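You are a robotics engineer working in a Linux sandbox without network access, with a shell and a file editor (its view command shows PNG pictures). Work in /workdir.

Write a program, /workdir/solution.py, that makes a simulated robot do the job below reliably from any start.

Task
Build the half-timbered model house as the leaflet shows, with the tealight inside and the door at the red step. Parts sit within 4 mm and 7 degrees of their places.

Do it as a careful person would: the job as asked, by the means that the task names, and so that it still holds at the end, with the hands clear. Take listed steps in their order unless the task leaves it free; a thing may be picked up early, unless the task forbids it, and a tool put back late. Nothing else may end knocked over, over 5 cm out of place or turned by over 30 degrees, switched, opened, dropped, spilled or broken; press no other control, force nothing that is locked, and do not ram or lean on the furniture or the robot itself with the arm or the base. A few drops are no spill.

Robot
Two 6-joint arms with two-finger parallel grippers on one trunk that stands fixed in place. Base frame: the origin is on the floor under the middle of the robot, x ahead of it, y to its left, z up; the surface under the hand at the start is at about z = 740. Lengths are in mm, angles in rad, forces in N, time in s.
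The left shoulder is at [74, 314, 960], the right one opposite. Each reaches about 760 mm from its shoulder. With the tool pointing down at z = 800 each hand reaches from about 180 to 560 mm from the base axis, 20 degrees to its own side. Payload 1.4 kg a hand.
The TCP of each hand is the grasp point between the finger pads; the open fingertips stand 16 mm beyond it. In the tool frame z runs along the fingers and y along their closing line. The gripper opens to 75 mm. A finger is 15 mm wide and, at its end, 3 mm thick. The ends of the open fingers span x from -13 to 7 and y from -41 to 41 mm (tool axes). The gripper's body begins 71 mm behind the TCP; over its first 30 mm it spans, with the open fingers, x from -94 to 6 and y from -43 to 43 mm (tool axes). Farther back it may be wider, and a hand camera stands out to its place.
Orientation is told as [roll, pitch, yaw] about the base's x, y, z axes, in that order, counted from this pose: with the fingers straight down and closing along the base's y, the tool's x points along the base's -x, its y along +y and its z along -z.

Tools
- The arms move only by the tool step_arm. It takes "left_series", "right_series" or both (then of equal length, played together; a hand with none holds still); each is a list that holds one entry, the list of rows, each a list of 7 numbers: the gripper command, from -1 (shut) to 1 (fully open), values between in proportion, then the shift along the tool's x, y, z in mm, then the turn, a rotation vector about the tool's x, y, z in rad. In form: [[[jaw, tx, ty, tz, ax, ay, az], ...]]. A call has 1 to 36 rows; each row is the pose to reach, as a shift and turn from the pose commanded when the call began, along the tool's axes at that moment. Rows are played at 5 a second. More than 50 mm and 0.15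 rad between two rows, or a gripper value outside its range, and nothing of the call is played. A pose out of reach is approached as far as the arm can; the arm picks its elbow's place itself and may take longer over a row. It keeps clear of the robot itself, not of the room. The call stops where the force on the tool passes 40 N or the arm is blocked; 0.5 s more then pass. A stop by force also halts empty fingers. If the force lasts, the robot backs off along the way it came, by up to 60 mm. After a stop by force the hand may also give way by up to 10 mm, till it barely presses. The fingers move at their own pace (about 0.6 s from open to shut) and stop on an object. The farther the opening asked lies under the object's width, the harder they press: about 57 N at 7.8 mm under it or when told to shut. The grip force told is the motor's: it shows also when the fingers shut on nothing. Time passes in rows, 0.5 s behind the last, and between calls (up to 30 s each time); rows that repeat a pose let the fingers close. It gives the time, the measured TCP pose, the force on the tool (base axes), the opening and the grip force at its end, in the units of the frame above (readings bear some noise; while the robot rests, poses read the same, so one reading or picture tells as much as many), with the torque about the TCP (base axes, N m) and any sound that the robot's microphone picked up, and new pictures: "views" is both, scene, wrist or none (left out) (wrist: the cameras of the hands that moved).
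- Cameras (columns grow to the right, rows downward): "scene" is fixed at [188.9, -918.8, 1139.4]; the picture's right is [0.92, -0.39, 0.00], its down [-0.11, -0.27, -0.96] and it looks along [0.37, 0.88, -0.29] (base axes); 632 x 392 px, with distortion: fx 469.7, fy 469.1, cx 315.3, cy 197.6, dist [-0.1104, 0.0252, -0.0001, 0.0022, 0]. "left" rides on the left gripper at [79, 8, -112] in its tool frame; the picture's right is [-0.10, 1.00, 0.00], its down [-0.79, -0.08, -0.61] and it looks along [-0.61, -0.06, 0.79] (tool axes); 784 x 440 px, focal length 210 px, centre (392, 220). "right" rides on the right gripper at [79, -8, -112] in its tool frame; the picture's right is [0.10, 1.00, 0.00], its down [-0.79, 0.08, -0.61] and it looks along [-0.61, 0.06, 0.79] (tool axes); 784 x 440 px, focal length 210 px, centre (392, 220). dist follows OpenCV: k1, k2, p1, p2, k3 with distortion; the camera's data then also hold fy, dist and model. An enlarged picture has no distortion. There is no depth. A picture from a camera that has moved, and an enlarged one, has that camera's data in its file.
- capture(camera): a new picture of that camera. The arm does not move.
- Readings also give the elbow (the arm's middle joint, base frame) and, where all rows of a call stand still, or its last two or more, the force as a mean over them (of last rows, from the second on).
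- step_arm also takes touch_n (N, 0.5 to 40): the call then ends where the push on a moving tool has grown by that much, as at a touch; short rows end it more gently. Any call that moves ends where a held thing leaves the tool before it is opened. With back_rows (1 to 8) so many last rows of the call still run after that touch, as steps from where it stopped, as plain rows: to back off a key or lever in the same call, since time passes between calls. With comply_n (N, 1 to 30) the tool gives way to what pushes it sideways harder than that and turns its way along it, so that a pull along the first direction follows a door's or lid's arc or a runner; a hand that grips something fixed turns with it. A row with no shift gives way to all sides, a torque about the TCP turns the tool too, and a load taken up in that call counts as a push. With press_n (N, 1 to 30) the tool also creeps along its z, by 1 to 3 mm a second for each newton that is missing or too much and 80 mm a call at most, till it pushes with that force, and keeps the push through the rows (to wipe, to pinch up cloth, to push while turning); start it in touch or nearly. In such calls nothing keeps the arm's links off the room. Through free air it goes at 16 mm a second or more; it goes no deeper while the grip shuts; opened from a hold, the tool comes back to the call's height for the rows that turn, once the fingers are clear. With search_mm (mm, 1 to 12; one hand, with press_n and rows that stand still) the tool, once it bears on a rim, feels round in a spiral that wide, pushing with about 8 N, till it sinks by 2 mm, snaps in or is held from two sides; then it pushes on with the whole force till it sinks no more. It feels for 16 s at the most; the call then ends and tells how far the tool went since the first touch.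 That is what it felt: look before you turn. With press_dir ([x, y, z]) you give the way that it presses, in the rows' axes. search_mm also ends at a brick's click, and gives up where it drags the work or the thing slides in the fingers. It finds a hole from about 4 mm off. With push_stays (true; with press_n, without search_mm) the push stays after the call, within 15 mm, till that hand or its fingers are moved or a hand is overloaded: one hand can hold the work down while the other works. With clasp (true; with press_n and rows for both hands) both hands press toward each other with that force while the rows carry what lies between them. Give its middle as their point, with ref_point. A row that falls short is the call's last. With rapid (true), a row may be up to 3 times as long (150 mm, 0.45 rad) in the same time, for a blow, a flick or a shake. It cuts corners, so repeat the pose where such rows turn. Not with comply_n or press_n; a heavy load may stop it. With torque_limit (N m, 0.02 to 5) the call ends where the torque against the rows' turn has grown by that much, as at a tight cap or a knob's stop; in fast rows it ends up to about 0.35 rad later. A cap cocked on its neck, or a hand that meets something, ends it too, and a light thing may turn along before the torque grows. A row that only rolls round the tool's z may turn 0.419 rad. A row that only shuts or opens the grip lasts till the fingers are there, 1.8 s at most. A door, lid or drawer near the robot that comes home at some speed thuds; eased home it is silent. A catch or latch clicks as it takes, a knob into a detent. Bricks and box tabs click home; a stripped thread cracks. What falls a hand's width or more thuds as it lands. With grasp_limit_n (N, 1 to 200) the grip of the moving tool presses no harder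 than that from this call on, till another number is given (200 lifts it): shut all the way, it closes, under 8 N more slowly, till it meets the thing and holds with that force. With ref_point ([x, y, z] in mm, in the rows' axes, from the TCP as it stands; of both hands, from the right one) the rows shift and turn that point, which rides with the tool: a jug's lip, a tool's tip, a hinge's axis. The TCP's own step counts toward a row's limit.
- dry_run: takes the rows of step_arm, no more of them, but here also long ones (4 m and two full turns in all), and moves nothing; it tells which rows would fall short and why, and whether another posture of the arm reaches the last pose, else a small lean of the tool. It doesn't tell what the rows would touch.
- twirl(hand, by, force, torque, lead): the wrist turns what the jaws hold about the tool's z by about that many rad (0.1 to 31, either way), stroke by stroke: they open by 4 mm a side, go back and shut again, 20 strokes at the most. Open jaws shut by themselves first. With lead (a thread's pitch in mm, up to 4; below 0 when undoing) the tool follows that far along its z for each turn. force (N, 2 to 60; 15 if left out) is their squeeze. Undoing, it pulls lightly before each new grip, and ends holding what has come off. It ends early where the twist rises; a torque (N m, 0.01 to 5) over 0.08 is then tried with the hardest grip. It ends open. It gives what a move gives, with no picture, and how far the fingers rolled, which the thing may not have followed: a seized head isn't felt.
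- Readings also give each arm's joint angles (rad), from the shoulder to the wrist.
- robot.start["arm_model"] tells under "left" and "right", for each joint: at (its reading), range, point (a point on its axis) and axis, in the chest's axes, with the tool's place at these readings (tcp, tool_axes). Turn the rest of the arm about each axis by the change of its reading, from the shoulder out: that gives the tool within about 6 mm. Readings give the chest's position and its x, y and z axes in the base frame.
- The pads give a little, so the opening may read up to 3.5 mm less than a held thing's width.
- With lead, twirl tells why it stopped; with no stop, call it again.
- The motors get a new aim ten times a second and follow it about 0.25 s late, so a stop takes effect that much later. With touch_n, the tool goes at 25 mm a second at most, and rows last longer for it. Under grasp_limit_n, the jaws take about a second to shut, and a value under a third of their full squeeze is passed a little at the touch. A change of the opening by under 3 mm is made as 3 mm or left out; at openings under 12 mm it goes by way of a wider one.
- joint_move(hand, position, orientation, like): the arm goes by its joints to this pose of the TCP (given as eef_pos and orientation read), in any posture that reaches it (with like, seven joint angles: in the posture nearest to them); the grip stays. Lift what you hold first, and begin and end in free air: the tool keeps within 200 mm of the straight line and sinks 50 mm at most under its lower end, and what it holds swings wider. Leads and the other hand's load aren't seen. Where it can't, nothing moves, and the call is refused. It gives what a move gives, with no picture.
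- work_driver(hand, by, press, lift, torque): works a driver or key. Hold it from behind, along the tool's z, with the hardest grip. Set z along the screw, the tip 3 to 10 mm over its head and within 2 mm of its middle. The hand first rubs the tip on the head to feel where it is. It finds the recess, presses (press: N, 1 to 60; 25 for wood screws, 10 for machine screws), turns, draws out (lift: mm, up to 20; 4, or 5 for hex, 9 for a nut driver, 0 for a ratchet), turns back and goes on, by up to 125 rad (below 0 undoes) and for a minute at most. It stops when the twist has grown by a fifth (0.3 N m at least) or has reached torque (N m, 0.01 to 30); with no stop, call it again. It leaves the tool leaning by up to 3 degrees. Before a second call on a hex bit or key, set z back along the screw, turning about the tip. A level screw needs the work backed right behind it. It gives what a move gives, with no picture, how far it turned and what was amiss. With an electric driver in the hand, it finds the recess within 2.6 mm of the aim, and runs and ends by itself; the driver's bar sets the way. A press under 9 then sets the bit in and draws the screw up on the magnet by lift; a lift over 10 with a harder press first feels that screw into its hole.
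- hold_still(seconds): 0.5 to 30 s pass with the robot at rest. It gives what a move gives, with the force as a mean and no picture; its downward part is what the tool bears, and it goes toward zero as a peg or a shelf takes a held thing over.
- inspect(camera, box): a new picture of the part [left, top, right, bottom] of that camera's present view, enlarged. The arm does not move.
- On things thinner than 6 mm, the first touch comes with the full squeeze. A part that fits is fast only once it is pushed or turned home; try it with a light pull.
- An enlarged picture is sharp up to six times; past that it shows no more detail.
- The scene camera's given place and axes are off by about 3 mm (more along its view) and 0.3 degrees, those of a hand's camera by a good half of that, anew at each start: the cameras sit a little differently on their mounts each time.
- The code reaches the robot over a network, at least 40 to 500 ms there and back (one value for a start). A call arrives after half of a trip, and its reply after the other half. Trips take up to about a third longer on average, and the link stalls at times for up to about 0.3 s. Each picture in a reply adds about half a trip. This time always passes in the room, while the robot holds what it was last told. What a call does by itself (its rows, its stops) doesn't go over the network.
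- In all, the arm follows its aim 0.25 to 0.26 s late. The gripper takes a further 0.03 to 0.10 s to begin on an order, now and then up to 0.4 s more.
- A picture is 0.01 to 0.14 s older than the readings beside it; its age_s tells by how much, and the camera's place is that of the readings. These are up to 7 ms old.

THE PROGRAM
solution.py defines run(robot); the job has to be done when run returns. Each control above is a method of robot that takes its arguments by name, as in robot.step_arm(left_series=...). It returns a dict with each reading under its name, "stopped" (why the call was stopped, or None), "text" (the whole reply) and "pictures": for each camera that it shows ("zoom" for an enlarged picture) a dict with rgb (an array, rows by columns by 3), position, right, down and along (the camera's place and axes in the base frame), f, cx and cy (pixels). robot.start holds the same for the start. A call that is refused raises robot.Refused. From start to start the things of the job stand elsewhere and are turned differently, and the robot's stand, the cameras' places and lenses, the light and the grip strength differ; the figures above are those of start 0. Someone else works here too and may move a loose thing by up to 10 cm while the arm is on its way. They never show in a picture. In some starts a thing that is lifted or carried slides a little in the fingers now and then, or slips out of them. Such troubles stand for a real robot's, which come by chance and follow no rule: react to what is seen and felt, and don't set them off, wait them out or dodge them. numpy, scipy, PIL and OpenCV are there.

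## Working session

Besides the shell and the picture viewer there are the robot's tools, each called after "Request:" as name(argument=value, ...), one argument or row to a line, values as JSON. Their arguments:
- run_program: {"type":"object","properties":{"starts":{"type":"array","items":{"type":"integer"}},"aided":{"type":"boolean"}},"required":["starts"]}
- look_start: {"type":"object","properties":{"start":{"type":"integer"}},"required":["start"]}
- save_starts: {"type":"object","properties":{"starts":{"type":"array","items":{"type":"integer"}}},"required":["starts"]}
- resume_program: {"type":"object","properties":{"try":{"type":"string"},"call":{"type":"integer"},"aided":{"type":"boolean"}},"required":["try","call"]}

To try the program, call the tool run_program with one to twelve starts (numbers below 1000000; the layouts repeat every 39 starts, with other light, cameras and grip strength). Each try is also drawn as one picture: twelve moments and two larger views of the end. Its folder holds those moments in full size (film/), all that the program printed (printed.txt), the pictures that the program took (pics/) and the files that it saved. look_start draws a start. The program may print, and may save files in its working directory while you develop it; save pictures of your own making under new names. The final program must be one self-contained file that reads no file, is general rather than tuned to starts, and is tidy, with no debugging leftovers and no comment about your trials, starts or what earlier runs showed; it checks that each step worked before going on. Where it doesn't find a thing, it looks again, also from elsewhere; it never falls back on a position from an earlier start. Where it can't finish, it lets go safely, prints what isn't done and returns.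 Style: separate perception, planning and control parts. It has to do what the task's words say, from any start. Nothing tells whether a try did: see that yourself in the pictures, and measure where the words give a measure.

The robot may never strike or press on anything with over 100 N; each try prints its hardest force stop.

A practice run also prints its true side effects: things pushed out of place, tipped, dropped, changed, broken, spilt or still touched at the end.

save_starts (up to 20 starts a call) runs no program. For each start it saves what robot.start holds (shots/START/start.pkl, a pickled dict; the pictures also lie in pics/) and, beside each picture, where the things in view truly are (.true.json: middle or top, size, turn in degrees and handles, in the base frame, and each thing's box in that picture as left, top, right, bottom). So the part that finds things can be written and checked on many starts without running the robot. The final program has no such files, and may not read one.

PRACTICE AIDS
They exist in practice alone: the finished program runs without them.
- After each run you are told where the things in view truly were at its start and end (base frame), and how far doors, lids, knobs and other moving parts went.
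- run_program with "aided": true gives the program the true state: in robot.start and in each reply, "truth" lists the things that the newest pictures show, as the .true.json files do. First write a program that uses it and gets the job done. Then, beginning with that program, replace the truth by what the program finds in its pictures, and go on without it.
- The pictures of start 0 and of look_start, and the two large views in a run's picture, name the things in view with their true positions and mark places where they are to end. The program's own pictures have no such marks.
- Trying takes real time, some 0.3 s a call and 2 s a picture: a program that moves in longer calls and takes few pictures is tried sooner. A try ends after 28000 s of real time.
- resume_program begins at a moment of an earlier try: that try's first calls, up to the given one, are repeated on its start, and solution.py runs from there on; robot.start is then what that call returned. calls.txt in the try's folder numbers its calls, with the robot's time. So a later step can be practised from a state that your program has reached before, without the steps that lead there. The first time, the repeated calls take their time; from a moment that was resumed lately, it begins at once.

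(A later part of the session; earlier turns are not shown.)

View /workdir/v/m.png

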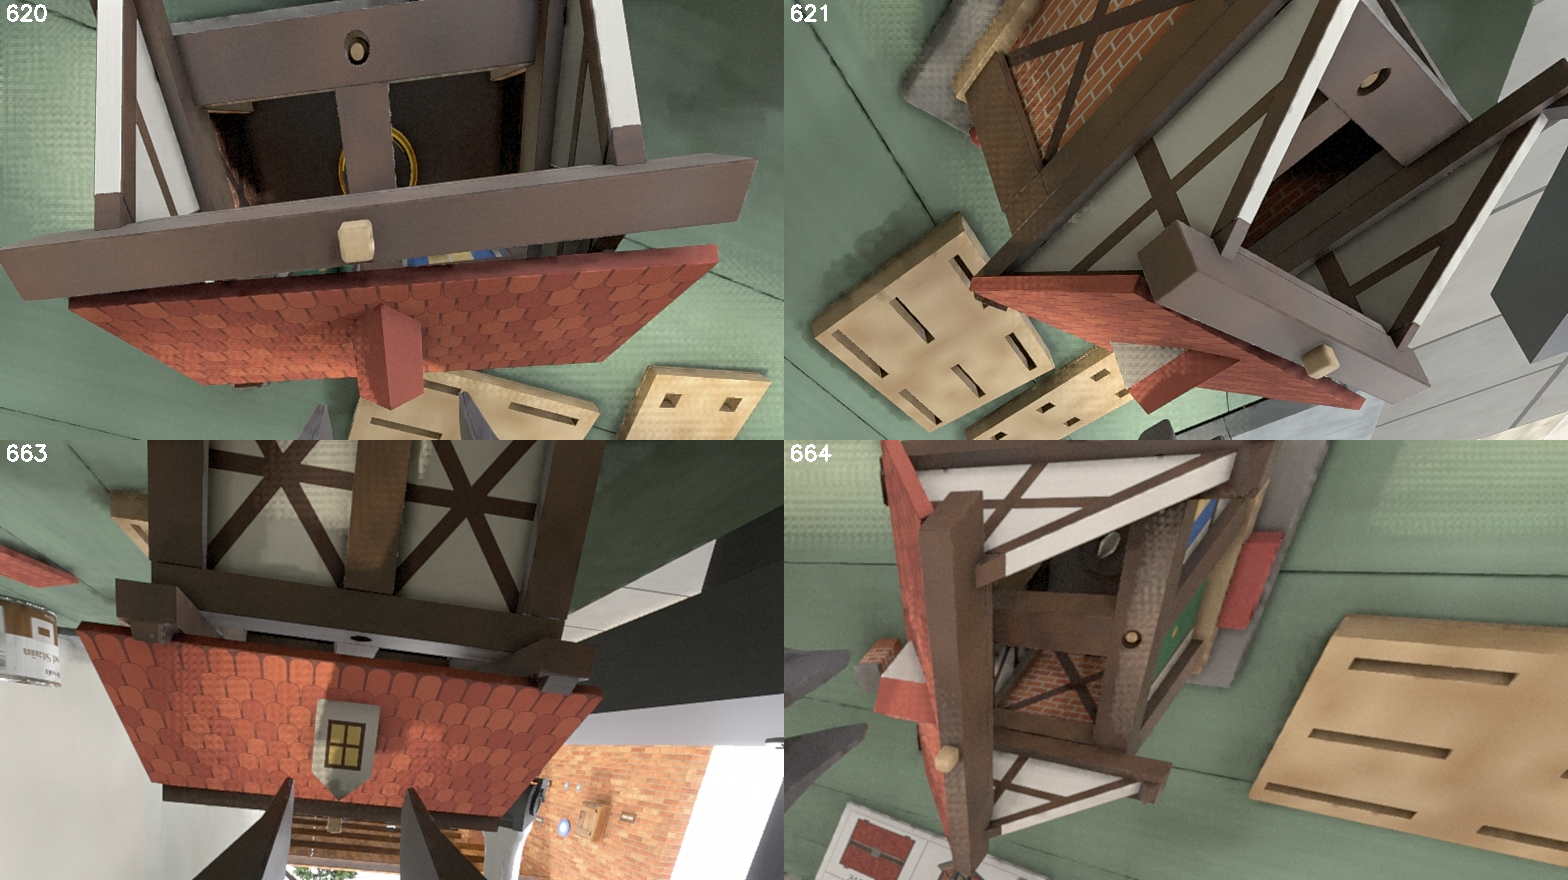

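```bash
cd /workdir
cat src/25_arm.py src/50_room.py src/55_plan.py
```

```text
# ======================================================================
# The robot: kinematics and bodies. Side is +1 for the right arm, -1 for the left
# ======================================================================

JOINT_LOW = np.array([-1.7, -0.9, 0.44, -1.52, 0.3, -2.04])
JOINT_HIGH = np.array([1.7, 1.9, 2.7, 1.52, 2.84, 2.04])
UPPER_ARM, FOREARM, ELBOW_SET, WRIST, WRIST_SKEW = 264.0, 245.0, 60.0, 73.5, 0.0058
TCP = np.array([44.0, 0.0, 166.8])
FINGERS_DOWN = np.diag([-1.0, 1.0, -1.0])
PAD = 8.0  # from the TCP to the middle of the part of the fingers that grips
FULL_OPENING = 75.0


def arm_base(side):
    return np.array([60.0, -300.0 * side, 960.0])


def chain(q, side):
    """A point on each joint's axis, the axes, and the tool's pose."""
    turn = rot_z(side * q[..., 0])
    points, axes = [arm_base(side) + 0 * turn[..., 0]], [side * turn[..., 2]]
    point = points[0] + 20 * turn[..., 0]
    for angle, link in ((q[..., 1], (0, 0, UPPER_ARM)), (q[..., 2], (-ELBOW_SET, 0, FOREARM)),
                        (q[..., 3] + WRIST_SKEW, (0, 0, WRIST))):
        points.append(point)
        axes.append(turn[..., 1])
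        turn = turn @ rot_y(angle)
        point = point + turn @ link
    axes.append(side * turn[..., 0])
    turn = turn @ rot_x(side * (q[..., 4] - np.pi / 2))
    axes.append(side * turn[..., 2])
    turn = turn @ rot_z(side * q[..., 5])
    return np.stack(points + [point, point], -2), np.stack(axes, -2), pose(point + turn @ TCP, turn)


def forward(q, side):
    return chain(q, side)[2]


def tool_jacobian(q, side):
    """Speed and spin of the TCP for each joint, in the base's axes."""
    points, axes, tool = chain(q, side)
    return np.vstack([np.cross(axes, tool[:3, 3] - points).T, axes.T])


def joints_for(tools, side):
    """Joint angles for tool poses; a pose out of reach gets a straight elbow."""
    turn = tools[..., :3, :3]
    centre = tools[..., :3, 3] - turn @ TCP - arm_base(side)
    swing = np.arctan2(centre[..., 1], centre[..., 0])
    cos, sin = np.cos(swing)[..., None], np.sin(swing)[..., None]
    outward = cos * turn[..., 0, :] + sin * turn[..., 1, :]
    across = cos * turn[..., 1, :] - sin * turn[..., 0, :]
    pitch = np.arctan2(outward[..., 2], turn[..., 2, 2]) % (2 * np.pi)
    cos, sin = np.cos(pitch), np.sin(pitch)
    first = cos[..., None] * outward - sin[..., None] * turn[..., 2, :]
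    tilt = np.arcsin(np.clip(-across[..., 2], -1, 1))
    roll = np.arctan2(-first[..., 1], first[..., 0])
    out = np.hypot(centre[..., 0], centre[..., 1]) - 20 - WRIST * sin
    up = centre[..., 2] - WRIST * cos
    lower = np.hypot(FOREARM, ELBOW_SET)
    bend_cos = (out ** 2 + up ** 2 - UPPER_ARM ** 2 - lower ** 2) / (2 * UPPER_ARM * lower)
    bend = np.arccos(np.clip(bend_cos, -1, 1))
    shoulder = np.arctan2(out, up) - np.arctan2(lower * np.sin(bend), UPPER_ARM + lower * np.cos(bend))
    elbow = bend + np.arctan2(ELBOW_SET, FOREARM)
    return np.stack([side * swing, shoulder, elbow, pitch - shoulder - elbow - WRIST_SKEW,
                     side * tilt + np.pi / 2, side * roll], -1)


def joint_room(q):
    """How far the joints stay from the limits that they work well within (below 0: beyond)."""
    return np.minimum(q - JOINT_LOW, JOINT_HIGH - q).min(-1)


def finger_shape(sign, grow=0.0):
    sections = [(16 + grow, -7, 7, 3), (0, -17, 7.5, 6.5), (-27, -41, 9, 13), (-48, -76, 10, 21), (-62, -96, 10, 25)]
    outlines = [rectangle(x0 - grow, x1 + grow, -sign * grow, sign * (thick + grow)) for _, x0, x1, thick in sections]
    return Shape([taper(outlines[k + 1], outlines[k], sections[k + 1][0], sections[k][0], HAND)
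                  for k in range(len(sections) - 1)])


FINGERS = {sign: finger_shape(sign) for sign in (-1, 1)}
FINGER_SHADES = {sign: finger_shape(sign, 1.5) for sign in (-1, 1)}
PALM = Shape([block(-96, 10, -48, 48, -92, -62, HAND), prism(circle(30, -44, 0, 8), -167, -92, HAND),
              block(-92, -68, -25, 25, -122, -92, HAND)])
CAMERA_MOUNT = Shape([block(72, 102, -23, 23, -138, -106, HAND), block(-20, 72, -15, 15, -133, -117, HAND)])
LINK_BALL = Shape([prism(circle(45, sides=8), -45, 45, HAND)])
STAND = Shape([block(-100, 166, -435, 435, 795, 850, HAND)])


def hand_bodies(opening, fingers=FINGERS):
    """The hand's shapes with their poses in the tool's frame; the fingers come first."""
    return [(fingers[s], pose((0, s * opening / 2, 0))) for s in (-1, 1)] + [(PALM, np.eye(4)), (CAMERA_MOUNT, np.eye(4))]


def link_balls(points):
    """Centres of balls that cover the arm between its joints, from the shoulder to the wrist."""
    shares = np.r_[np.arange(0, 2, 0.2), 2, 2.5, 3]
    return np.maximum(1 - np.abs(shares[:, None] - np.arange(4)), 0) @ points[..., 1:5, :]
# ======================================================================
# Planning: keeping clear of things
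# ======================================================================

TRAVEL_GAP = 15.0
SPARE_GAP = 22.0  # on top of that, where it costs no long detour
LINK_GAP = 55.0
NEAR = 10.0  # clearances beyond this are all as good
PILLAR = Shape([prism(circle(65, sides=8), -110, 130, HAND)])
STAND_BERTH = Shape([block(*np.c_[STAND.low - 18, STAND.high + 18].ravel(), HAND)])
HAND_BERTH = Shape([block(-135, 140, -85, 85, -180, 55, HAND)])  # what each arm leaves to the other
LINK_BERTH = Shape([prism(circle(88, sides=8), -88, 88, HAND)])
JOINT_WEIGHTS = np.array([450.0, 450.0, 350.0, 250.0, 200.0, 150.0])  # mm of travel for one rad


def raise_to_top(heights, shape, place):
    """Raises a height map to the top of a shape."""
    for solid in shape.solids:
        corners = apply(place, solid.corners)
        (i0, j0), (i1, j1) = cells_of(corners.min(0) - CELL), cells_of(corners.max(0) + CELL) + 1
        normals = solid.planes[:, :3] @ place[:3, :3].T
        offsets = solid.planes[:, 3] + normals @ place[:3, 3] + 0.55 * CELL * np.hypot(*normals[:, :2].T)
        rise = np.where(np.abs(normals[:, 2]) < 1e-6, 1e-6, normals[:, 2])
        levels = (offsets - MAP_POINTS[i0:i1, j0:j1] @ normals[:, :2].T) / rise
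        top = levels[..., rise > 0].min(-1, initial=corners[:, 2].max())
        bottom = levels[..., rise < 0].max(-1, initial=corners[:, 2].min())
        heights[i0:i1, j0:j1] = np.maximum(heights[i0:i1, j0:j1], np.where(top >= bottom, top, 0))


def probe_depth(probing, probed, places):
    """How near the edges of one shape, at these poses in another's frame, come to that other."""
    points = apply(places, probing.probes).reshape(-1, 3)
    points = points[((points > probed.low - NEAR) & (points < probed.high + NEAR)).all(1)]
    return probed.depths(points).min() if len(points) else NEAR


def clearance(movers, tools, bodies, enough=0.0):
    """How near shapes that ride on the tool come to the bodies, over these poses of the tool; exact down to enough."""
    least = NEAR
    for shape, inner in movers:
        places = tools @ inner
        corners = apply(places, shape.corners)
        low, high = corners.min((0, 1)) - NEAR, corners.max((0, 1)) + NEAR
        for body in bodies:
            if (body.low < high).all() and (body.high > low).all():
                within = body.back @ places
                least = min(least, probe_depth(shape, body.shape, within), probe_depth(body.shape, shape, inverse(within)))
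                if least < enough:
                    return least
    return least


def cover_of(movers):
    return np.vstack([apply(inner, shape.cover) for shape, inner in movers])


class Body:
    """A shape that stands still."""

    def __init__(self, shape, place):
        self.shape, self.place, self.back = shape, place, inverse(place)
        corners = apply(place, shape.corners)
        self.low, self.high = corners.min(0), corners.max(0)


class Room:
    """What one arm has to keep clear of: exactly near things, and by height maps on the way.

    In a tight spot, the usual clearances near things are cut by an allowance.
    """

    def __init__(self, hand, floor, bodies, heights=None, allowance=0.0):
        self.hand, self.floor, self.bodies, self.allowance = hand, floor, bodies, allowance
        self.heights = floor.copy() if heights is None else heights
        for body in bodies if heights is None else ():
            raise_to_top(self.heights, body.shape, body.place)

    def including(self, body):
        heights = self.heights.copy()
        raise_to_top(heights, body.shape, body.place)
        return Room(self.hand, self.floor, self.bodies + [body], heights, self.allowance)

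    def tightness(self, distance, least):
        return np.inf if distance < least - self.allowance else 1.5 * max(0.0, 1 - distance / NEAR) ** 2

    def hand_ceiling(self):
        heights = self.heights.copy()
        raise_to_top(heights, PILLAR, pose(arm_base(self.hand.side)))
        return cv2.dilate(heights, disc(TRAVEL_GAP)) + TRAVEL_GAP

    def link_ceiling(self):
        return cv2.dilate(self.heights, disc(LINK_GAP)) + LINK_GAP

    def link_headroom(self, points):
        balls = link_balls(points)
        return (balls[..., 2] - look_up(self.link_ceiling, balls)).min(-1)

    def headroom(self, q, cover):
        """How far the arm, and these points on its tool, stay above what travel has to clear."""
        points, _, tools = chain(q, self.hand.side)
        moved = apply(tools, cover)
        return np.minimum((moved[..., 2] - look_up(self.hand_ceiling, moved)).min(-1), self.link_headroom(points))

    def floor_clearance(self, movers, tools):
        moved = apply(tools, cover_of(movers))
        corners = apply(tools, np.vstack([apply(inner, shape.corners) for shape, inner in movers]))
        return min((moved[..., 2] - look_up(self.floor, moved)).min(), corners[..., 2].min() - TABLE_Z)

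    def way_to_free_air(self, tool, guided, direction, cover, least):
        """Offsets that lead the tool by a guided shift, and then along a direction, into free air."""
        first = np.linspace(0, 1, 2 + int(np.linalg.norm(guided) / 15))[:, None] * guided
        offsets = np.vstack([first, guided + np.arange(6, 220, 6)[:, None] * direction])
        q = joints_for(shifted(tool, offsets), self.hand.side)
        within = np.cumprod(joint_room(self.hand.reading_for(q)) > 0).sum()
        earliest = len(first) - 1 + int(np.ceil(least / 6))
        if within <= earliest:
            return None
        free = np.flatnonzero(self.headroom(q[earliest:within], cover) >= 0)
        if not len(free) or self.link_headroom(chain(q[0], self.hand.side)[0]) < -8:
            return None
        return offsets[:earliest + free[0] + 1], len(first) - 1

    def stopovers(self, start, goal, rng):
        """Postures through which a route may lead: some over each of its ends, and some at random."""
        side, nodes = self.hand.side, []
        for end in (start, goal):
            tool = forward(end, side)
            outward = unit((tool[:3, 3] - arm_base(side)) * (1, 1, 0))
            offsets = [UP * rise + outward * reach for rise in (40, 90, 150, 220) for reach in (0, -0.7 * rise, 0.5 * rise)]
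            nodes += list(joints_for(shifted(tool, offsets), side)) + list(end - np.outer((0.12, 0.3, 0.5), np.eye(6)[1]))
        shares = np.clip(rng.uniform(-0.4, 1.4, (120, 1)), 0, 1)
        jitter = rng.normal(size=(120, 6)) * [0.15, 0.2, 0.3, 0.3, 0.15, 0.2] + [0, -0.45, 0.1, 0.05, 0, 0]
        nodes = np.vstack([nodes, start + shares * (goal - start) + jitter * rng.uniform(0.4, 1.5, (120, 1))])
        return np.clip(nodes, JOINT_LOW + 0.1, JOINT_HIGH - 0.1)

    def route(self, start, goal, cover, rng):
        """Corners of a path in joint angles, and how deep it dips below the travel clearance."""
        ends = np.array([start, goal])
        allowance = np.minimum(self.headroom(ends, cover), 0)

        def dips(a, b):
            """How far a straight piece lies under the clearance that it needs, and under the one it should have."""
            for spacing in (45, 12):
                q = np.linspace(a, b, int(np.linalg.norm((b - a) * JOINT_WEIGHTS) / spacing) + 3)
                from_ends = np.linalg.norm((q[:, None] - ends) * JOINT_WEIGHTS, axis=2)
                wanted = [np.where(from_ends < 50, allowance, 0).min(1) - 1, np.minimum(0.2 * from_ends.min(1) - 6, SPARE_GAP)]
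                lack = np.maximum(wanted - self.headroom(q, cover), 0).max(1)
                if lack[0] > 0:
                    break
            return lack

        if dips(start, goal).max() < 3:
            return [start, goal], 0.0
        nodes = self.stopovers(start, goal, rng)
        nodes = np.vstack([ends, nodes[self.headroom(nodes, cover) > 8][:60]])
        lengths = np.linalg.norm((nodes[:, None] - nodes) * JOINT_WEIGHTS, axis=2) + 30
        known = {}
        while True:
            previous = dijkstra(lengths, indices=1, return_predecessors=True)[1]
            path = [0]
            while path[-1] != 1:
                path.append(previous[path[-1]])
            edges = [tuple(sorted(edge)) for edge in zip(path, path[1:])]
            fresh = [edge for edge in edges if edge not in known]
            if not fresh:
                return list(nodes[path]), max(known[edge][0] for edge in edges)
            for i, j in fresh:
                known[i, j] = dips(nodes[i], nodes[j])
                lengths[i, j] = lengths[j, i] = lengths[i, j] + known[i, j] @ (400, 8)
# ======================================================================
# Planning: which hand takes a part how, and the ways to and from it
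# ======================================================================

LEANS = np.r_[-70:-40:5, -40:40:10, 40:71:5] * DEG
SIDE_LEANS = np.r_[-90, -80, 80, 90] * DEG  # for parts that can come to lie on a side
SLACK_TURNS = np.array([-45, -30, -15, 15, 30, 45]) * DEG  # the closing fingers turn a loose part
SLACK_TILTS = np.array([-9, -6, -3, 3, 6, 9]) * DEG  # a racked part gives way in its slot
REGRASP_COST, SNAG_COST = 2.5, 2.0
OUT_OF_REACH = 12.0  # what a place costs at which a hand can't work
ENTRY_GAP = 3.0
HAND_CORNERS = np.vstack([PALM.corners, CAMERA_MOUNT.corners])


class Goal:
    """A pose for a part on a support (None: the table), which guides it over the given depth."""

    def __init__(self, support, place, depth, final=False):
        self.support, self.place, self.depth, self.final = support, place, depth, final

    @property
    def pose(self):
        return self.place if self.support is None else self.support.pose @ self.place

    @property
    def way_out(self):
        return self.pose[:3, 2] if self.depth else UP

    def variants(self, kind):
        return [Goal(self.support, self.place @ turn, self.depth, self.final) for turn in kind.turns]


class Grips:
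    """Ways to hold a kind of part: the tool's poses in the part's frame, with widths and costs."""

    def __init__(self, kind):
        rows = [(point, angle - np.pi / 2 + flip, lean, width, cost)
                for point, angle, width, cost in kind.holds for flip in (0, np.pi)
< truncated lines 309-465 >
... = [(rot_exp(place[2, :3] * angle), cost) for angle, cost in slack_turns(kind) if slack and depth == 0 or not angle]
        if slack and depth == RACK_DEPTH:
            along = np.cross(grips.tools[:, :3, 1], UP)
            tweaks += [(Rotation.from_rotvec(along * angle).as_matrix(), 0.3 + (angle / (4.5 * DEG)) ** 2) for angle in SLACK_TILTS]
        self.stations = np.array([turned_about(grips.tools, grips.pads, turn) for turn, _ in tweaks])
        self.rough = station_costs(room, place @ self.stations, place[:3, 2] if depth else UP, depth)
        self.rough += grips.costs + np.array([cost for _, cost in tweaks])[:, None]
        self.costs = self.rough.min(0)
        self.checked = {}

    def check(self, number):
        """The best real taking with this grip; its cost replaces the rough one."""
        if number not in self.checked:
            grips = self.grips
            tries = [Taking(self.room, self.kind, self.place, self.depth, grips.tools[number], self.stations[k, number],
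                            grips.widths[number], self.rough[k, number])
                     for k in np.argsort(self.rough[:, number])[:2] if np.isfinite(self.rough[k, number])]
            self.checked[number] = min(tries, key=lambda each: each.cost)
            self.costs[number] = self.checked[number].cost
        return self.checked[number]

    def least_cost(self, most=6):
        for _ in range(most):
            if np.isinf(self.costs.min()) or self.costs.argmin() in self.checked:
                break
            self.check(self.costs.argmin())
        return min((each.cost for each in self.checked.values()), default=np.inf)

    def narrowed(self):
        """Drops all grips but some of different bearings that pass the check, and gives the costs."""
        costs, bearings = np.full_like(self.costs, np.inf), set()
        for number in np.argsort(self.costs)[:np.isfinite(self.costs).sum()]:
            if len(bearings) == 20 or len(self.checked) > (70 if self.place[2, 2] > 0.99 else 400):
                break
            if self.grips.bearings[number] not in bearings and np.isfinite(self.check(number).cost):
                costs[number] = self.costs[number]
                bearings.add(self.grips.bearings[number])
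        self.costs = costs
        return costs


class Settings:
    """All ways for one hand to set a part down at a goal, checked only when asked for."""

    def __init__(self, room, kind, goal, wanted=slice(None)):
        self.room, self.kind, self.goals, self.grips = room, kind, goal.variants(kind), grips_for(kind)
        tools = np.array([each.pose for each in self.goals])[:, None] @ self.grips.tools[wanted]
        self.costs = np.full((len(self.goals), len(self.grips.tools)), np.inf)
        self.costs[:, wanted] = station_costs(room, tools, goal.way_out, goal.depth)
        self.costs[:, self.grips.makeshift & goal.final] = np.inf
        self.checked = {}

    def check(self, turn, number):
        if (turn, number) not in self.checked:
            self.checked[turn, number] = Setting(self.room, self.kind, self.goals[turn], self.grips.tools[number],
                                                 self.grips.widths[number], self.costs[turn, number])
            self.costs[turn, number] = self.checked[turn, number].cost
        return self.checked[turn, number]

    def narrowed(self):
        """Drops all grips but some of different bearings that pass the check, and gives the least cost of each."""
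        totals, costs, bearings = self.costs + self.grips.costs, np.full_like(self.costs, np.inf), set()
        for turn, number in zip(*np.unravel_index(np.argsort(totals, None)[:np.isfinite(totals).sum()], totals.shape)):
            if len(bearings) == 20 or len(self.checked) > 70:
                break
            if self.grips.bearings[number] not in bearings and np.isfinite(self.check(turn, number).cost):
                costs[turn, number] = self.costs[turn, number]
                bearings.add(self.grips.bearings[number])
        self.costs = costs
        return costs.min(0)


class Transfer:
    def __init__(self, taking=None, setting=None):
        self.taking, self.setting, self.thing = taking, setting, None
        self.cost = np.inf if taking is None else taking.cost + setting.cost


def rough_cost(pairs):
    return min((takings.costs + settings.costs).min() for takings, settings in pairs)


def best_transfer(pairs, most=60, limit=np.inf):
    """The cheapest transfer among pairs of takings and settings of the same hand."""
    best = Transfer()
    for _ in range(most):
        totals = [takings.costs + settings.costs for takings, settings in pairs]
        pick = int(np.argmin([total.min() for total in totals]))
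        if totals[pick].min() >= min(best.cost - 0.5, limit):
            break
        (takings, settings), (turn, number) = pairs[pick], np.unravel_index(totals[pick].argmin(), totals[pick].shape)
        if np.isfinite(takings.check(number).cost):
            best = min(best, Transfer(takings.check(number), settings.check(turn, number)), key=lambda each: each.cost)
    return best


class Planner:
    def __init__(self, world):
        self.world, self.ground, self.rng = world, None, np.random.default_rng(0)
        self.waiting = {}  # for each hand, the joint angles at which it waits while the other works
        self.allowance = 0.0

    def standing(self, without=()):
        """The robot's stand and the things, but for some; those in a hand or lost don't count."""
        return [Body(STAND_BERTH, np.eye(4))] + [Body(thing.kind.hull, thing.pose) for thing in self.world.things
                                                 if thing not in without and thing.support not in self.world.hands and thing.known]

    def loose_parts(self):
        return [thing for thing in self.world.things if thing.support is None and thing.known and thing.kind.holds]

    def free_table(self, bodies, overhang):
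        """How far each cell of the map lies from these bodies, from foreign things and from the table's edge."""
        return np.minimum(distance_within(Room(None, self.ground.heights, bodies).heights <= TABLE_Z),
                          self.ground.inland + overhang)

    def room(self, hand, without=(), other_joints=()):
        """The room for one hand, without some things; the other arm waits, or stands in each of the given postures."""
        other, = (each for each in self.world.hands if each is not hand)
        bodies = self.standing(without) + [Body(PILLAR, pose(arm_base(other.side)))]
        movers = [(HAND_BERTH, np.eye(4))] + [(thing.kind.hull, thing.place) for thing in self.world.riders(other)]
        for joints in other_joints or [self.waiting[other]]:
            points, _, tool = chain(joints, other.side)
            bodies += [Body(shape, tool @ inner) for shape, inner in movers]
            bodies += [Body(LINK_BERTH, pose(centre)) for centre in link_balls(points)]
        return Room(hand, self.ground.heights, bodies, allowance=self.allowance)

    def takings(self, thing):
        return [Takings(self.room(hand, [thing]), thing.kind, thing.pose, guided_depth(thing)) for hand in self.world.hands]

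    @staticmethod
    def pairs(all_takings, goal):
        return [(takings, Settings(takings.room, takings.kind, goal, np.isfinite(takings.costs))) for takings in all_takings]

    def next_transfer(self, things, goals):
        """Which of the like things to move next, toward which of the goals, and how; None if there is no way."""
        kind, takings = things[0].kind, [self.takings(thing) for thing in things]
        pairs = [[self.pairs(each, goal) for goal in goals] for each in takings]
        to_take = [min(OUT_OF_REACH, *(each.costs.min() for each in both)) for both in takings]
        to_set = [min(OUT_OF_REACH, *((Settings(each.room, kind, goal).costs + each.grips.costs).min() for each in takings[0]))
                  for goal in goals]
        rough = np.minimum([[rough_cost(each) for each in row] for row in pairs], np.add.outer(to_take, to_set) + 2 * REGRASP_COST)
        matched = sorted(zip(*linear_sum_assignment(rough ** 2)), key=lambda match: rough[match])
        best = Transfer()
        for i, j in matched:
            transfer = best_transfer(pairs[i][j], limit=best.cost)
            if transfer.cost < best.cost:
                best, transfer.thing = transfer, things[i]
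            if best.cost < 2 * REGRASP_COST:
                return best
        others = sorted(set(np.ndindex(rough.shape)) - set(matched), key=lambda match: rough[match])
        for i, j in matched + others[:4] * (best.thing is None):
            transfer = best_transfer(pairs[i][j])
            cost, transfer = min((transfer.cost, transfer), self.regrasp(things[i], takings[i], goals[j], best.cost), key=lambda each: each[0])
            if cost < best.cost:
                transfer.thing = things[i]
                return transfer
        return best if best.thing else None

    def rests_for(self, thing, bodies):
        """Goals at which a part can be left for a new grip: in a rack, upright on the table, or lying as it has fallen."""
        kind, loose = thing.kind, thing.support is None
        racks = [(rack, place) for rack in self.world.things for racked, place in RACKED.get(rack.kind, ())
                 if np.allclose(racked.hull.high[:2], kind.hull.high[:2]) and kind.depth == racked.depth]
        turns = np.arange(0, 4, 1 if kind.stand else 2) * np.pi / 2
        rests = [Goal(rack, place @ pose(rotation=rot_z(turn)), RACK_DEPTH) for rack, place in racks for turn in turns
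                 if all(gap(rider.place, place)[0] > 15 for rider in self.world.riders(rack) if rider is not thing)]
        if not racks or loose and not kind.stand:
            rests += self.table_rests(kind, bodies)
        if loose and thing.pose[2, 2] < 0.9 and kind.falls:
            sides = [fall @ turn[:3, :3] for fall in kind.falls for turn in kind.turns]
            rests += self.table_rests(kind, bodies, max(sides, key=lambda side: side[2] @ thing.pose[2, :3]))
        return rests

    def table_rests(self, kind, bodies, turn=np.eye(3)):
        """Free spots on the table, with as many in a narrow nook as in a like patch of open room."""
        free, count = self.free_table(bodies, 3), 80000
        places = pose(self.rng.uniform((200, -620, 0), (720, 620, 0), (count, 3)), rot_z(self.rng.uniform(-np.pi, np.pi, count)))
        places = places @ kind.lying(turn, TABLE_Z)
        places = places[look_up(free, apply(places, kind.hull.solids[0].corners)).min(1) > 15]
        _, patches, crowds = np.unique(np.round(spot_of(places) / 50), return_inverse=True, return_counts=True)
        places = places[np.argsort(self.rng.random(len(places)) * crowds[patches])[:3000]]
        return [Goal(None, place, 0.0) for place in places[look_up(free, apply(places, kind.hull.cover)).min(1) > 15]]

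    def shortlist(self, costs, count):
        """The numbers of some low costs: the lowest first, and then more and more widely picked ones."""
        luck = self.rng.gumbel(size=len(costs))
        picks = np.concatenate([np.argsort(costs - weight * luck)[:count // 3] for weight in (0, 0.3, 1)])
        return [number for number in dict.fromkeys(picks) if np.isfinite(costs[number])]

    def regrasp(self, thing, takings, goal, limit=np.inf):
        """The cost of reaching a goal by way of one rest, or else of a few, and the transfer to the first."""
        kind, rests = thing.kind, self.rests_for(thing, self.standing([thing]))
        grips, rooms = grips_for(kind), [each.room for each in takings]
        finals = [Settings(room, kind, goal) for room in rooms]
        there = least_at_rests(rooms, kind, rests, [each.narrowed() for each in takings])
        onward = least_at_rests(rooms, kind, rests, [each.narrowed() + grips.costs for each in finals]) + REGRASP_COST
        best = limit, Transfer()
        for k in self.shortlist(there + onward, 18):
            if there[k] + onward[k] < best[0] - 1.5:
                first = best_transfer(self.pairs(takings, rests[k]), 12)
                second = [(Takings(each.room, kind, rests[k].pose, rests[k].depth, False), each) for each in finals]
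                if first.cost < best[0]:
                    onward[k] = REGRASP_COST + best_transfer(second, 20).cost
                    best = min(best, (first.cost + onward[k], first), key=lambda each: each[0])
        if np.isinf(best[0]) and np.isfinite(there).any() and np.isfinite(onward).any():
            links = [np.hstack([costs_at_rests(room, kind, rests, grips.usual, angle) + grips.costs[grips.usual] / 2 for room in rooms])
                     + cost for angle, cost in slack_turns(kind)]
            leaving, coming = np.min(links, 0), links[0]
            onward = (leaving + (coming + onward[:, None]).min(0)).min(1) + REGRASP_COST
            for _ in range(2):
                onward = np.minimum(onward, (leaving + (coming + onward[:, None]).min(0)).min(1) + REGRASP_COST)
            for k in self.shortlist(there + onward, 45):
                first = best_transfer(self.pairs(takings, rests[k]), 12)
                if np.isfinite(first.cost):
                    return first.cost + onward[k], first
        return best

    def clearing(self, thing, kept_free):
        """A transfer that takes a part off some room that is needed, to where it is easy to take again."""
        kind, takings = thing.kind, self.takings(thing)
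        grips, rests = grips_for(kind), self.rests_for(thing, self.standing([thing]) + kept_free)
        later = [each.room.including(kept_free[-1]) for each in takings]
        there = least_at_rests([each.room for each in takings], kind, rests, [each.narrowed() for each in takings])
        again = least_at_rests(later, kind, rests, [np.where(grips.plain, grips.costs, np.inf)] * 2)
        best = Transfer()
        for k in self.shortlist(there + np.minimum(again, 8), 12):
            transfer = best_transfer(self.pairs(takings, rests[k]), 12)
            if transfer.cost < best.cost:
                transfer.cost += min(Takings(room, kind, transfer.setting.goal.pose, 0.0, False).least_cost() for room in later)
                best = min(best, transfer, key=lambda each: each.cost)
        best.thing = thing
        return best if np.isfinite(best.cost) else None

    def setting_for(self, hand, thing, goals):
        """The best way to set down a held thing as it now sits in the fingers."""
        room, grip = self.room(hand), inverse(thing.place)
        costs = np.array([station_costs(room, (goal.pose @ grip)[None], goal.way_out, goal.depth)[0] for goal in goals])
        tries = [Setting(room, thing.kind, goals[k], grip, hand.opening, costs[k]) for k in self.shortlist(costs, 24)]
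        return min((each for each in tries if np.isfinite(each.cost)), key=lambda each: each.cost, default=None)
```

```bash
cd /workdir && sed -n 30,198p src/55_plan.py; sed -n '/^def plan_move/,$p' src/56_shove.py
```

```text
        return [Goal(self.support, self.place @ turn, self.depth, self.final) for turn in kind.turns]


class Grips:
    """Ways to hold a kind of part: the tool's poses in the part's frame, with widths and costs."""

    def __init__(self, kind):
        rows = [(point, angle - np.pi / 2 + flip, lean, width, cost)
                for point, angle, width, cost in kind.holds for flip in (0, np.pi)
                for lean in np.r_[LEANS, SIDE_LEANS if kind.falls and width > 10 else []]]
        self.pads, rolls, leans, self.widths, self.costs = (np.array(column, float) for column in zip(*rows))
        turns = rot_z(rolls) @ rot_y(leans) @ FINGERS_DOWN
        self.tools = pose(self.pads - PAD * turns[:, :, 2], turns)
        self.bearings = np.unique(np.round(np.c_[rolls, leans], 3), axis=0, return_inverse=True)[1].ravel()
        self.makeshift = self.costs >= MAKESHIFT
        self.usual = (np.round(leans / DEG) % 10 == 0) & (self.costs < 0.39)
        self.plain = self.usual & (np.round(leans / DEG) % 20 == 0) & (np.round(rolls / DEG) % 45 == 0)
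        self.costs += 0.7 * np.minimum(np.abs(leans) / (45 * DEG), 1.6) ** 2


grips_for = functools.cache(Grips)


def guided_depth(thing):
    """How far a thing has to be drawn out of where it is."""
    if thing.support is None:
        return 0.0
    return thing.kind.depth if thing.support.kind is PLINTH else RACK_DEPTH


def slack_turns(kind):
    """The angles by which the closing fingers may have to turn a loose part, with their costs."""
    return [(0.0, 0.0)] + [(angle, 1.5 + 4.2 * (abs(angle) / kind.slack) ** 1.4) for angle in SLACK_TURNS if abs(angle) < kind.slack + DEG]


def posture_costs(hand, tools, margin=0.0):
    """The cost of reaching each tool pose; infinite where the arm can't."""
    q = joints_for(tools, hand.side)
    costs = np.full(q.shape[:-1], np.inf)
    near = joint_room(q) > -0.12
    q = q[near]
    room = joint_room(q - hand.error_at(q)) - margin
    costs[near] = np.where(room > 0, 1.5 * np.maximum(1 - room / 0.4, 0) ** 2 + 0.4 * (q[:, 4] - np.pi / 2) ** 2, np.inf)
    return costs


def free_height(depth):
    """About how far a part that is guided over this depth has to rise to be carried off."""
    return depth + (45 if depth > 50 else 18)


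def is_like(tools, tool):
    """Which of the tool's poses lie within a finger's length and a few degrees of a given one."""
    cosines = ((tools[..., :3, :3] * tool[:3, :3]).sum((-1, -2)) - 1) / 2
    return (np.linalg.norm(tools[..., :3, 3] - tool[:3, 3], axis=-1) < 30) & (cosines > np.cos(12 * DEG))


def station_costs(room, tools, ways, depth):
    """Rough costs of working at these tool poses, with a part that is guided along the ways."""
    costs = posture_costs(room.hand, shifted(tools, ways * free_height(depth)))
    near = np.isfinite(costs)
    corners = apply(tools[near], HAND_CORNERS)
    clear = (corners[..., 2] - look_up(room.heights, corners)).min(-1) > 0
    clear &= room.link_headroom(chain(joints_for(tools[near], room.hand.side), room.hand.side)[0]) > -8
    costs[near] = np.where(clear, (costs[near] + posture_costs(room.hand, tools[near])) / 2, np.inf)
    costs[near] += sum(SNAG_COST * is_like(tools[near], snag) for snag in room.hand.snags)
    return costs


def costs_at_rests(room, kind, rests, wanted, slack=0.0):
    """Rough costs of working at each rest with each of the wanted grips."""
    places = np.reshape([rest.pose for rest in rests], (-1, 1, 4, 4))
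    places = pose(places[..., :3, 3], rot_z(slack) @ places[..., :3, :3])
    return station_costs(room, places @ grips_for(kind).tools[wanted], UP, 0)


def least_at_rests(rooms, kind, rests, grip_costs):
    """The least rough cost at each rest, given what each grip costs with each hand."""
    return np.hstack([costs_at_rests(room, kind, rests, np.isfinite(costs)) + costs[np.isfinite(costs)]
                      for room, costs in zip(rooms, grip_costs)]).min(1, initial=np.inf)


class Leg:
    """Corners of a way from a station into free air, as shifts of the tool, and the hand's opening on it."""

    def __init__(self, cost=np.inf, corners=(), opening=FULL_OPENING):
        self.cost, self.corners, self.opening = cost, corners, opening


def empty_leg(room, part, tool, openings, stick=()):
    """The best way for the hand, bare or with a stick, to a part that stands in the room, or away from it."""
    across = tool[:3, 1]
    upward = UP if stick else unit(UP - across * across[2])
    directions = [-tool[:3, 2]] + ([upward] if upward @ tool[:3, 2] > -0.97 else [])
    best, crowded = Leg(), room.including(part)
    for (opening, cost), direction in itertools.product(openings, directions):
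        bodies = hand_bodies(opening)
        ends, rest = bodies[:2] + list(stick), bodies[2:]
        way = cost < best.cost and crowded.way_to_free_air(tool, np.zeros(3), direction, cover_of(ends + rest), 30)
        if not way:
            continue
        tools = shifted(tool, way[0][1::2])
        cost += np.linalg.norm(way[0][-1]) / 400
        cost += room.tightness(min(room.floor_clearance(rest, tools), clearance(rest, tools, crowded.bodies)), 3.5)
        if cost < best.cost and min(room.floor_clearance(ends, tools) + room.allowance, clearance(ends, tools, [part])) > 0.4:
            cost += room.tightness(clearance(ends, tools, room.bodies), 2.0)
            if cost < best.cost:
                best = Leg(cost, [way[0][-1]], opening)
    return best


def laden_leg(room, kind, grip, width, tool, depth):
    """The best way for a hand with a part in it between free air and the part's seat."""
    held = [(kind.hull, inverse(grip))]
    movers = hand_bodies(width)
    out = (tool @ inverse(grip))[:3, 2] if depth else UP
    home = unit((arm_base(room.hand.side) - tool[:3, 3]) * [1, 1, 0])
    guided = out * (depth + ENTRY_GAP)
    for cost, direction in ((0.0, out), (0.2, unit(UP + 0.5 * home)), (0.4, unit(UP + 1.5 * home))):
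        way = room.way_to_free_air(tool, guided, direction, cover_of(movers + held), 10)
        if not way:
            continue
        offsets, entry = way
        tools = shifted(tool, offsets)
        if cost and clearance(held, tools[entry + 1::2], room.bodies) < 1.2:
            continue
        cost += room.tightness(min(room.floor_clearance(movers[2:], tools[:1]), clearance(movers[2:], tools[::2], room.bodies)), 3.5)
        cost += room.tightness(clearance(movers[:2], tools[::2], room.bodies), 2.0)
        if np.isfinite(cost):
            return Leg(cost, [guided, offsets[-1]], width)
    return Leg()


class Taking:
    """A hand takes a part: the grip that it ends with, and the tool's pose on the part as it lies."""

    def __init__(self, room, kind, place, depth, grip, station, width, cost):
        self.hand, self.grip, self.station, self.width = room.hand, grip, station, width
        tool = place @ station
        slack = gap(grip, station)[1]
        gaps = (FULL_OPENING,) if slack > 12 * DEG else (24, 14)
        self.approach = empty_leg(room, Body(kind.hull, place), tool,
                                  [(min(width + extra, FULL_OPENING), 0.6 * k) for k, extra in enumerate(gaps)])
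        self.lift = laden_leg(room, kind, grip, width, tool, depth) if np.isfinite(self.approach.cost) else Leg()
        self.cost = cost + self.approach.cost + self.lift.cost


class Setting:
    """A hand sets a part down at a goal."""

    def __init__(self, room, kind, goal, grip, width, cost=0.0):
        self.hand, self.goal, self.grip = room.hand, goal, grip
        tool = goal.pose @ grip
        self.entry = laden_leg(room, kind, grip, width, tool, goal.depth)
        openings = [(min(width + extra, FULL_OPENING), 0.4 * k) for k, extra in enumerate((18, 11))]
        self.retreat = empty_leg(room, Body(kind.hull, goal.pose), tool, openings) if np.isfinite(self.entry.cost) else Leg()
        self.cost = cost + self.entry.cost + self.retreat.cost


class Takings:
    """All ways for one hand to take a part that lies at a given pose, checked only when asked for."""

    def __init__(self, room, kind, place, depth, slack=True):
        self.room, self.kind, self.place, self.depth = room, kind, place, depth
        self.grips = grips = grips_for(kind)
        tweaks = [(rot_exp(place[2, :3] * angle), cost) for angle, cost in slack_turns(kind) if slack and depth == 0 or not angle]
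        if slack and depth == RACK_DEPTH:
            along = np.cross(grips.tools[:, :3, 1], UP)
            tweaks += [(Rotation.from_rotvec(along * angle).as_matrix(), 0.3 + (angle / (4.5 * DEG)) ** 2) for angle in SLACK_TILTS]
def plan_move(planner, things, goals):
    """The next move toward having one of some like parts at one of the goals; None if there is none."""
    for allowance in (0.0, TIGHT_ALLOWANCE):
        planner.allowance = allowance
        if transfer := planner.next_transfer(things, goals):
            return transfer.taking.cost > AWKWARD and plan_fetch(planner, transfer.thing) or transfer
        moves = (plan(planner, thing) for plan in (functools.partial(plan_fetch, stuck=True), plan_raking, plan_unblocking)
                 for thing in things)
        if move := next(filter(None, moves), None):
            return move
    return None
```

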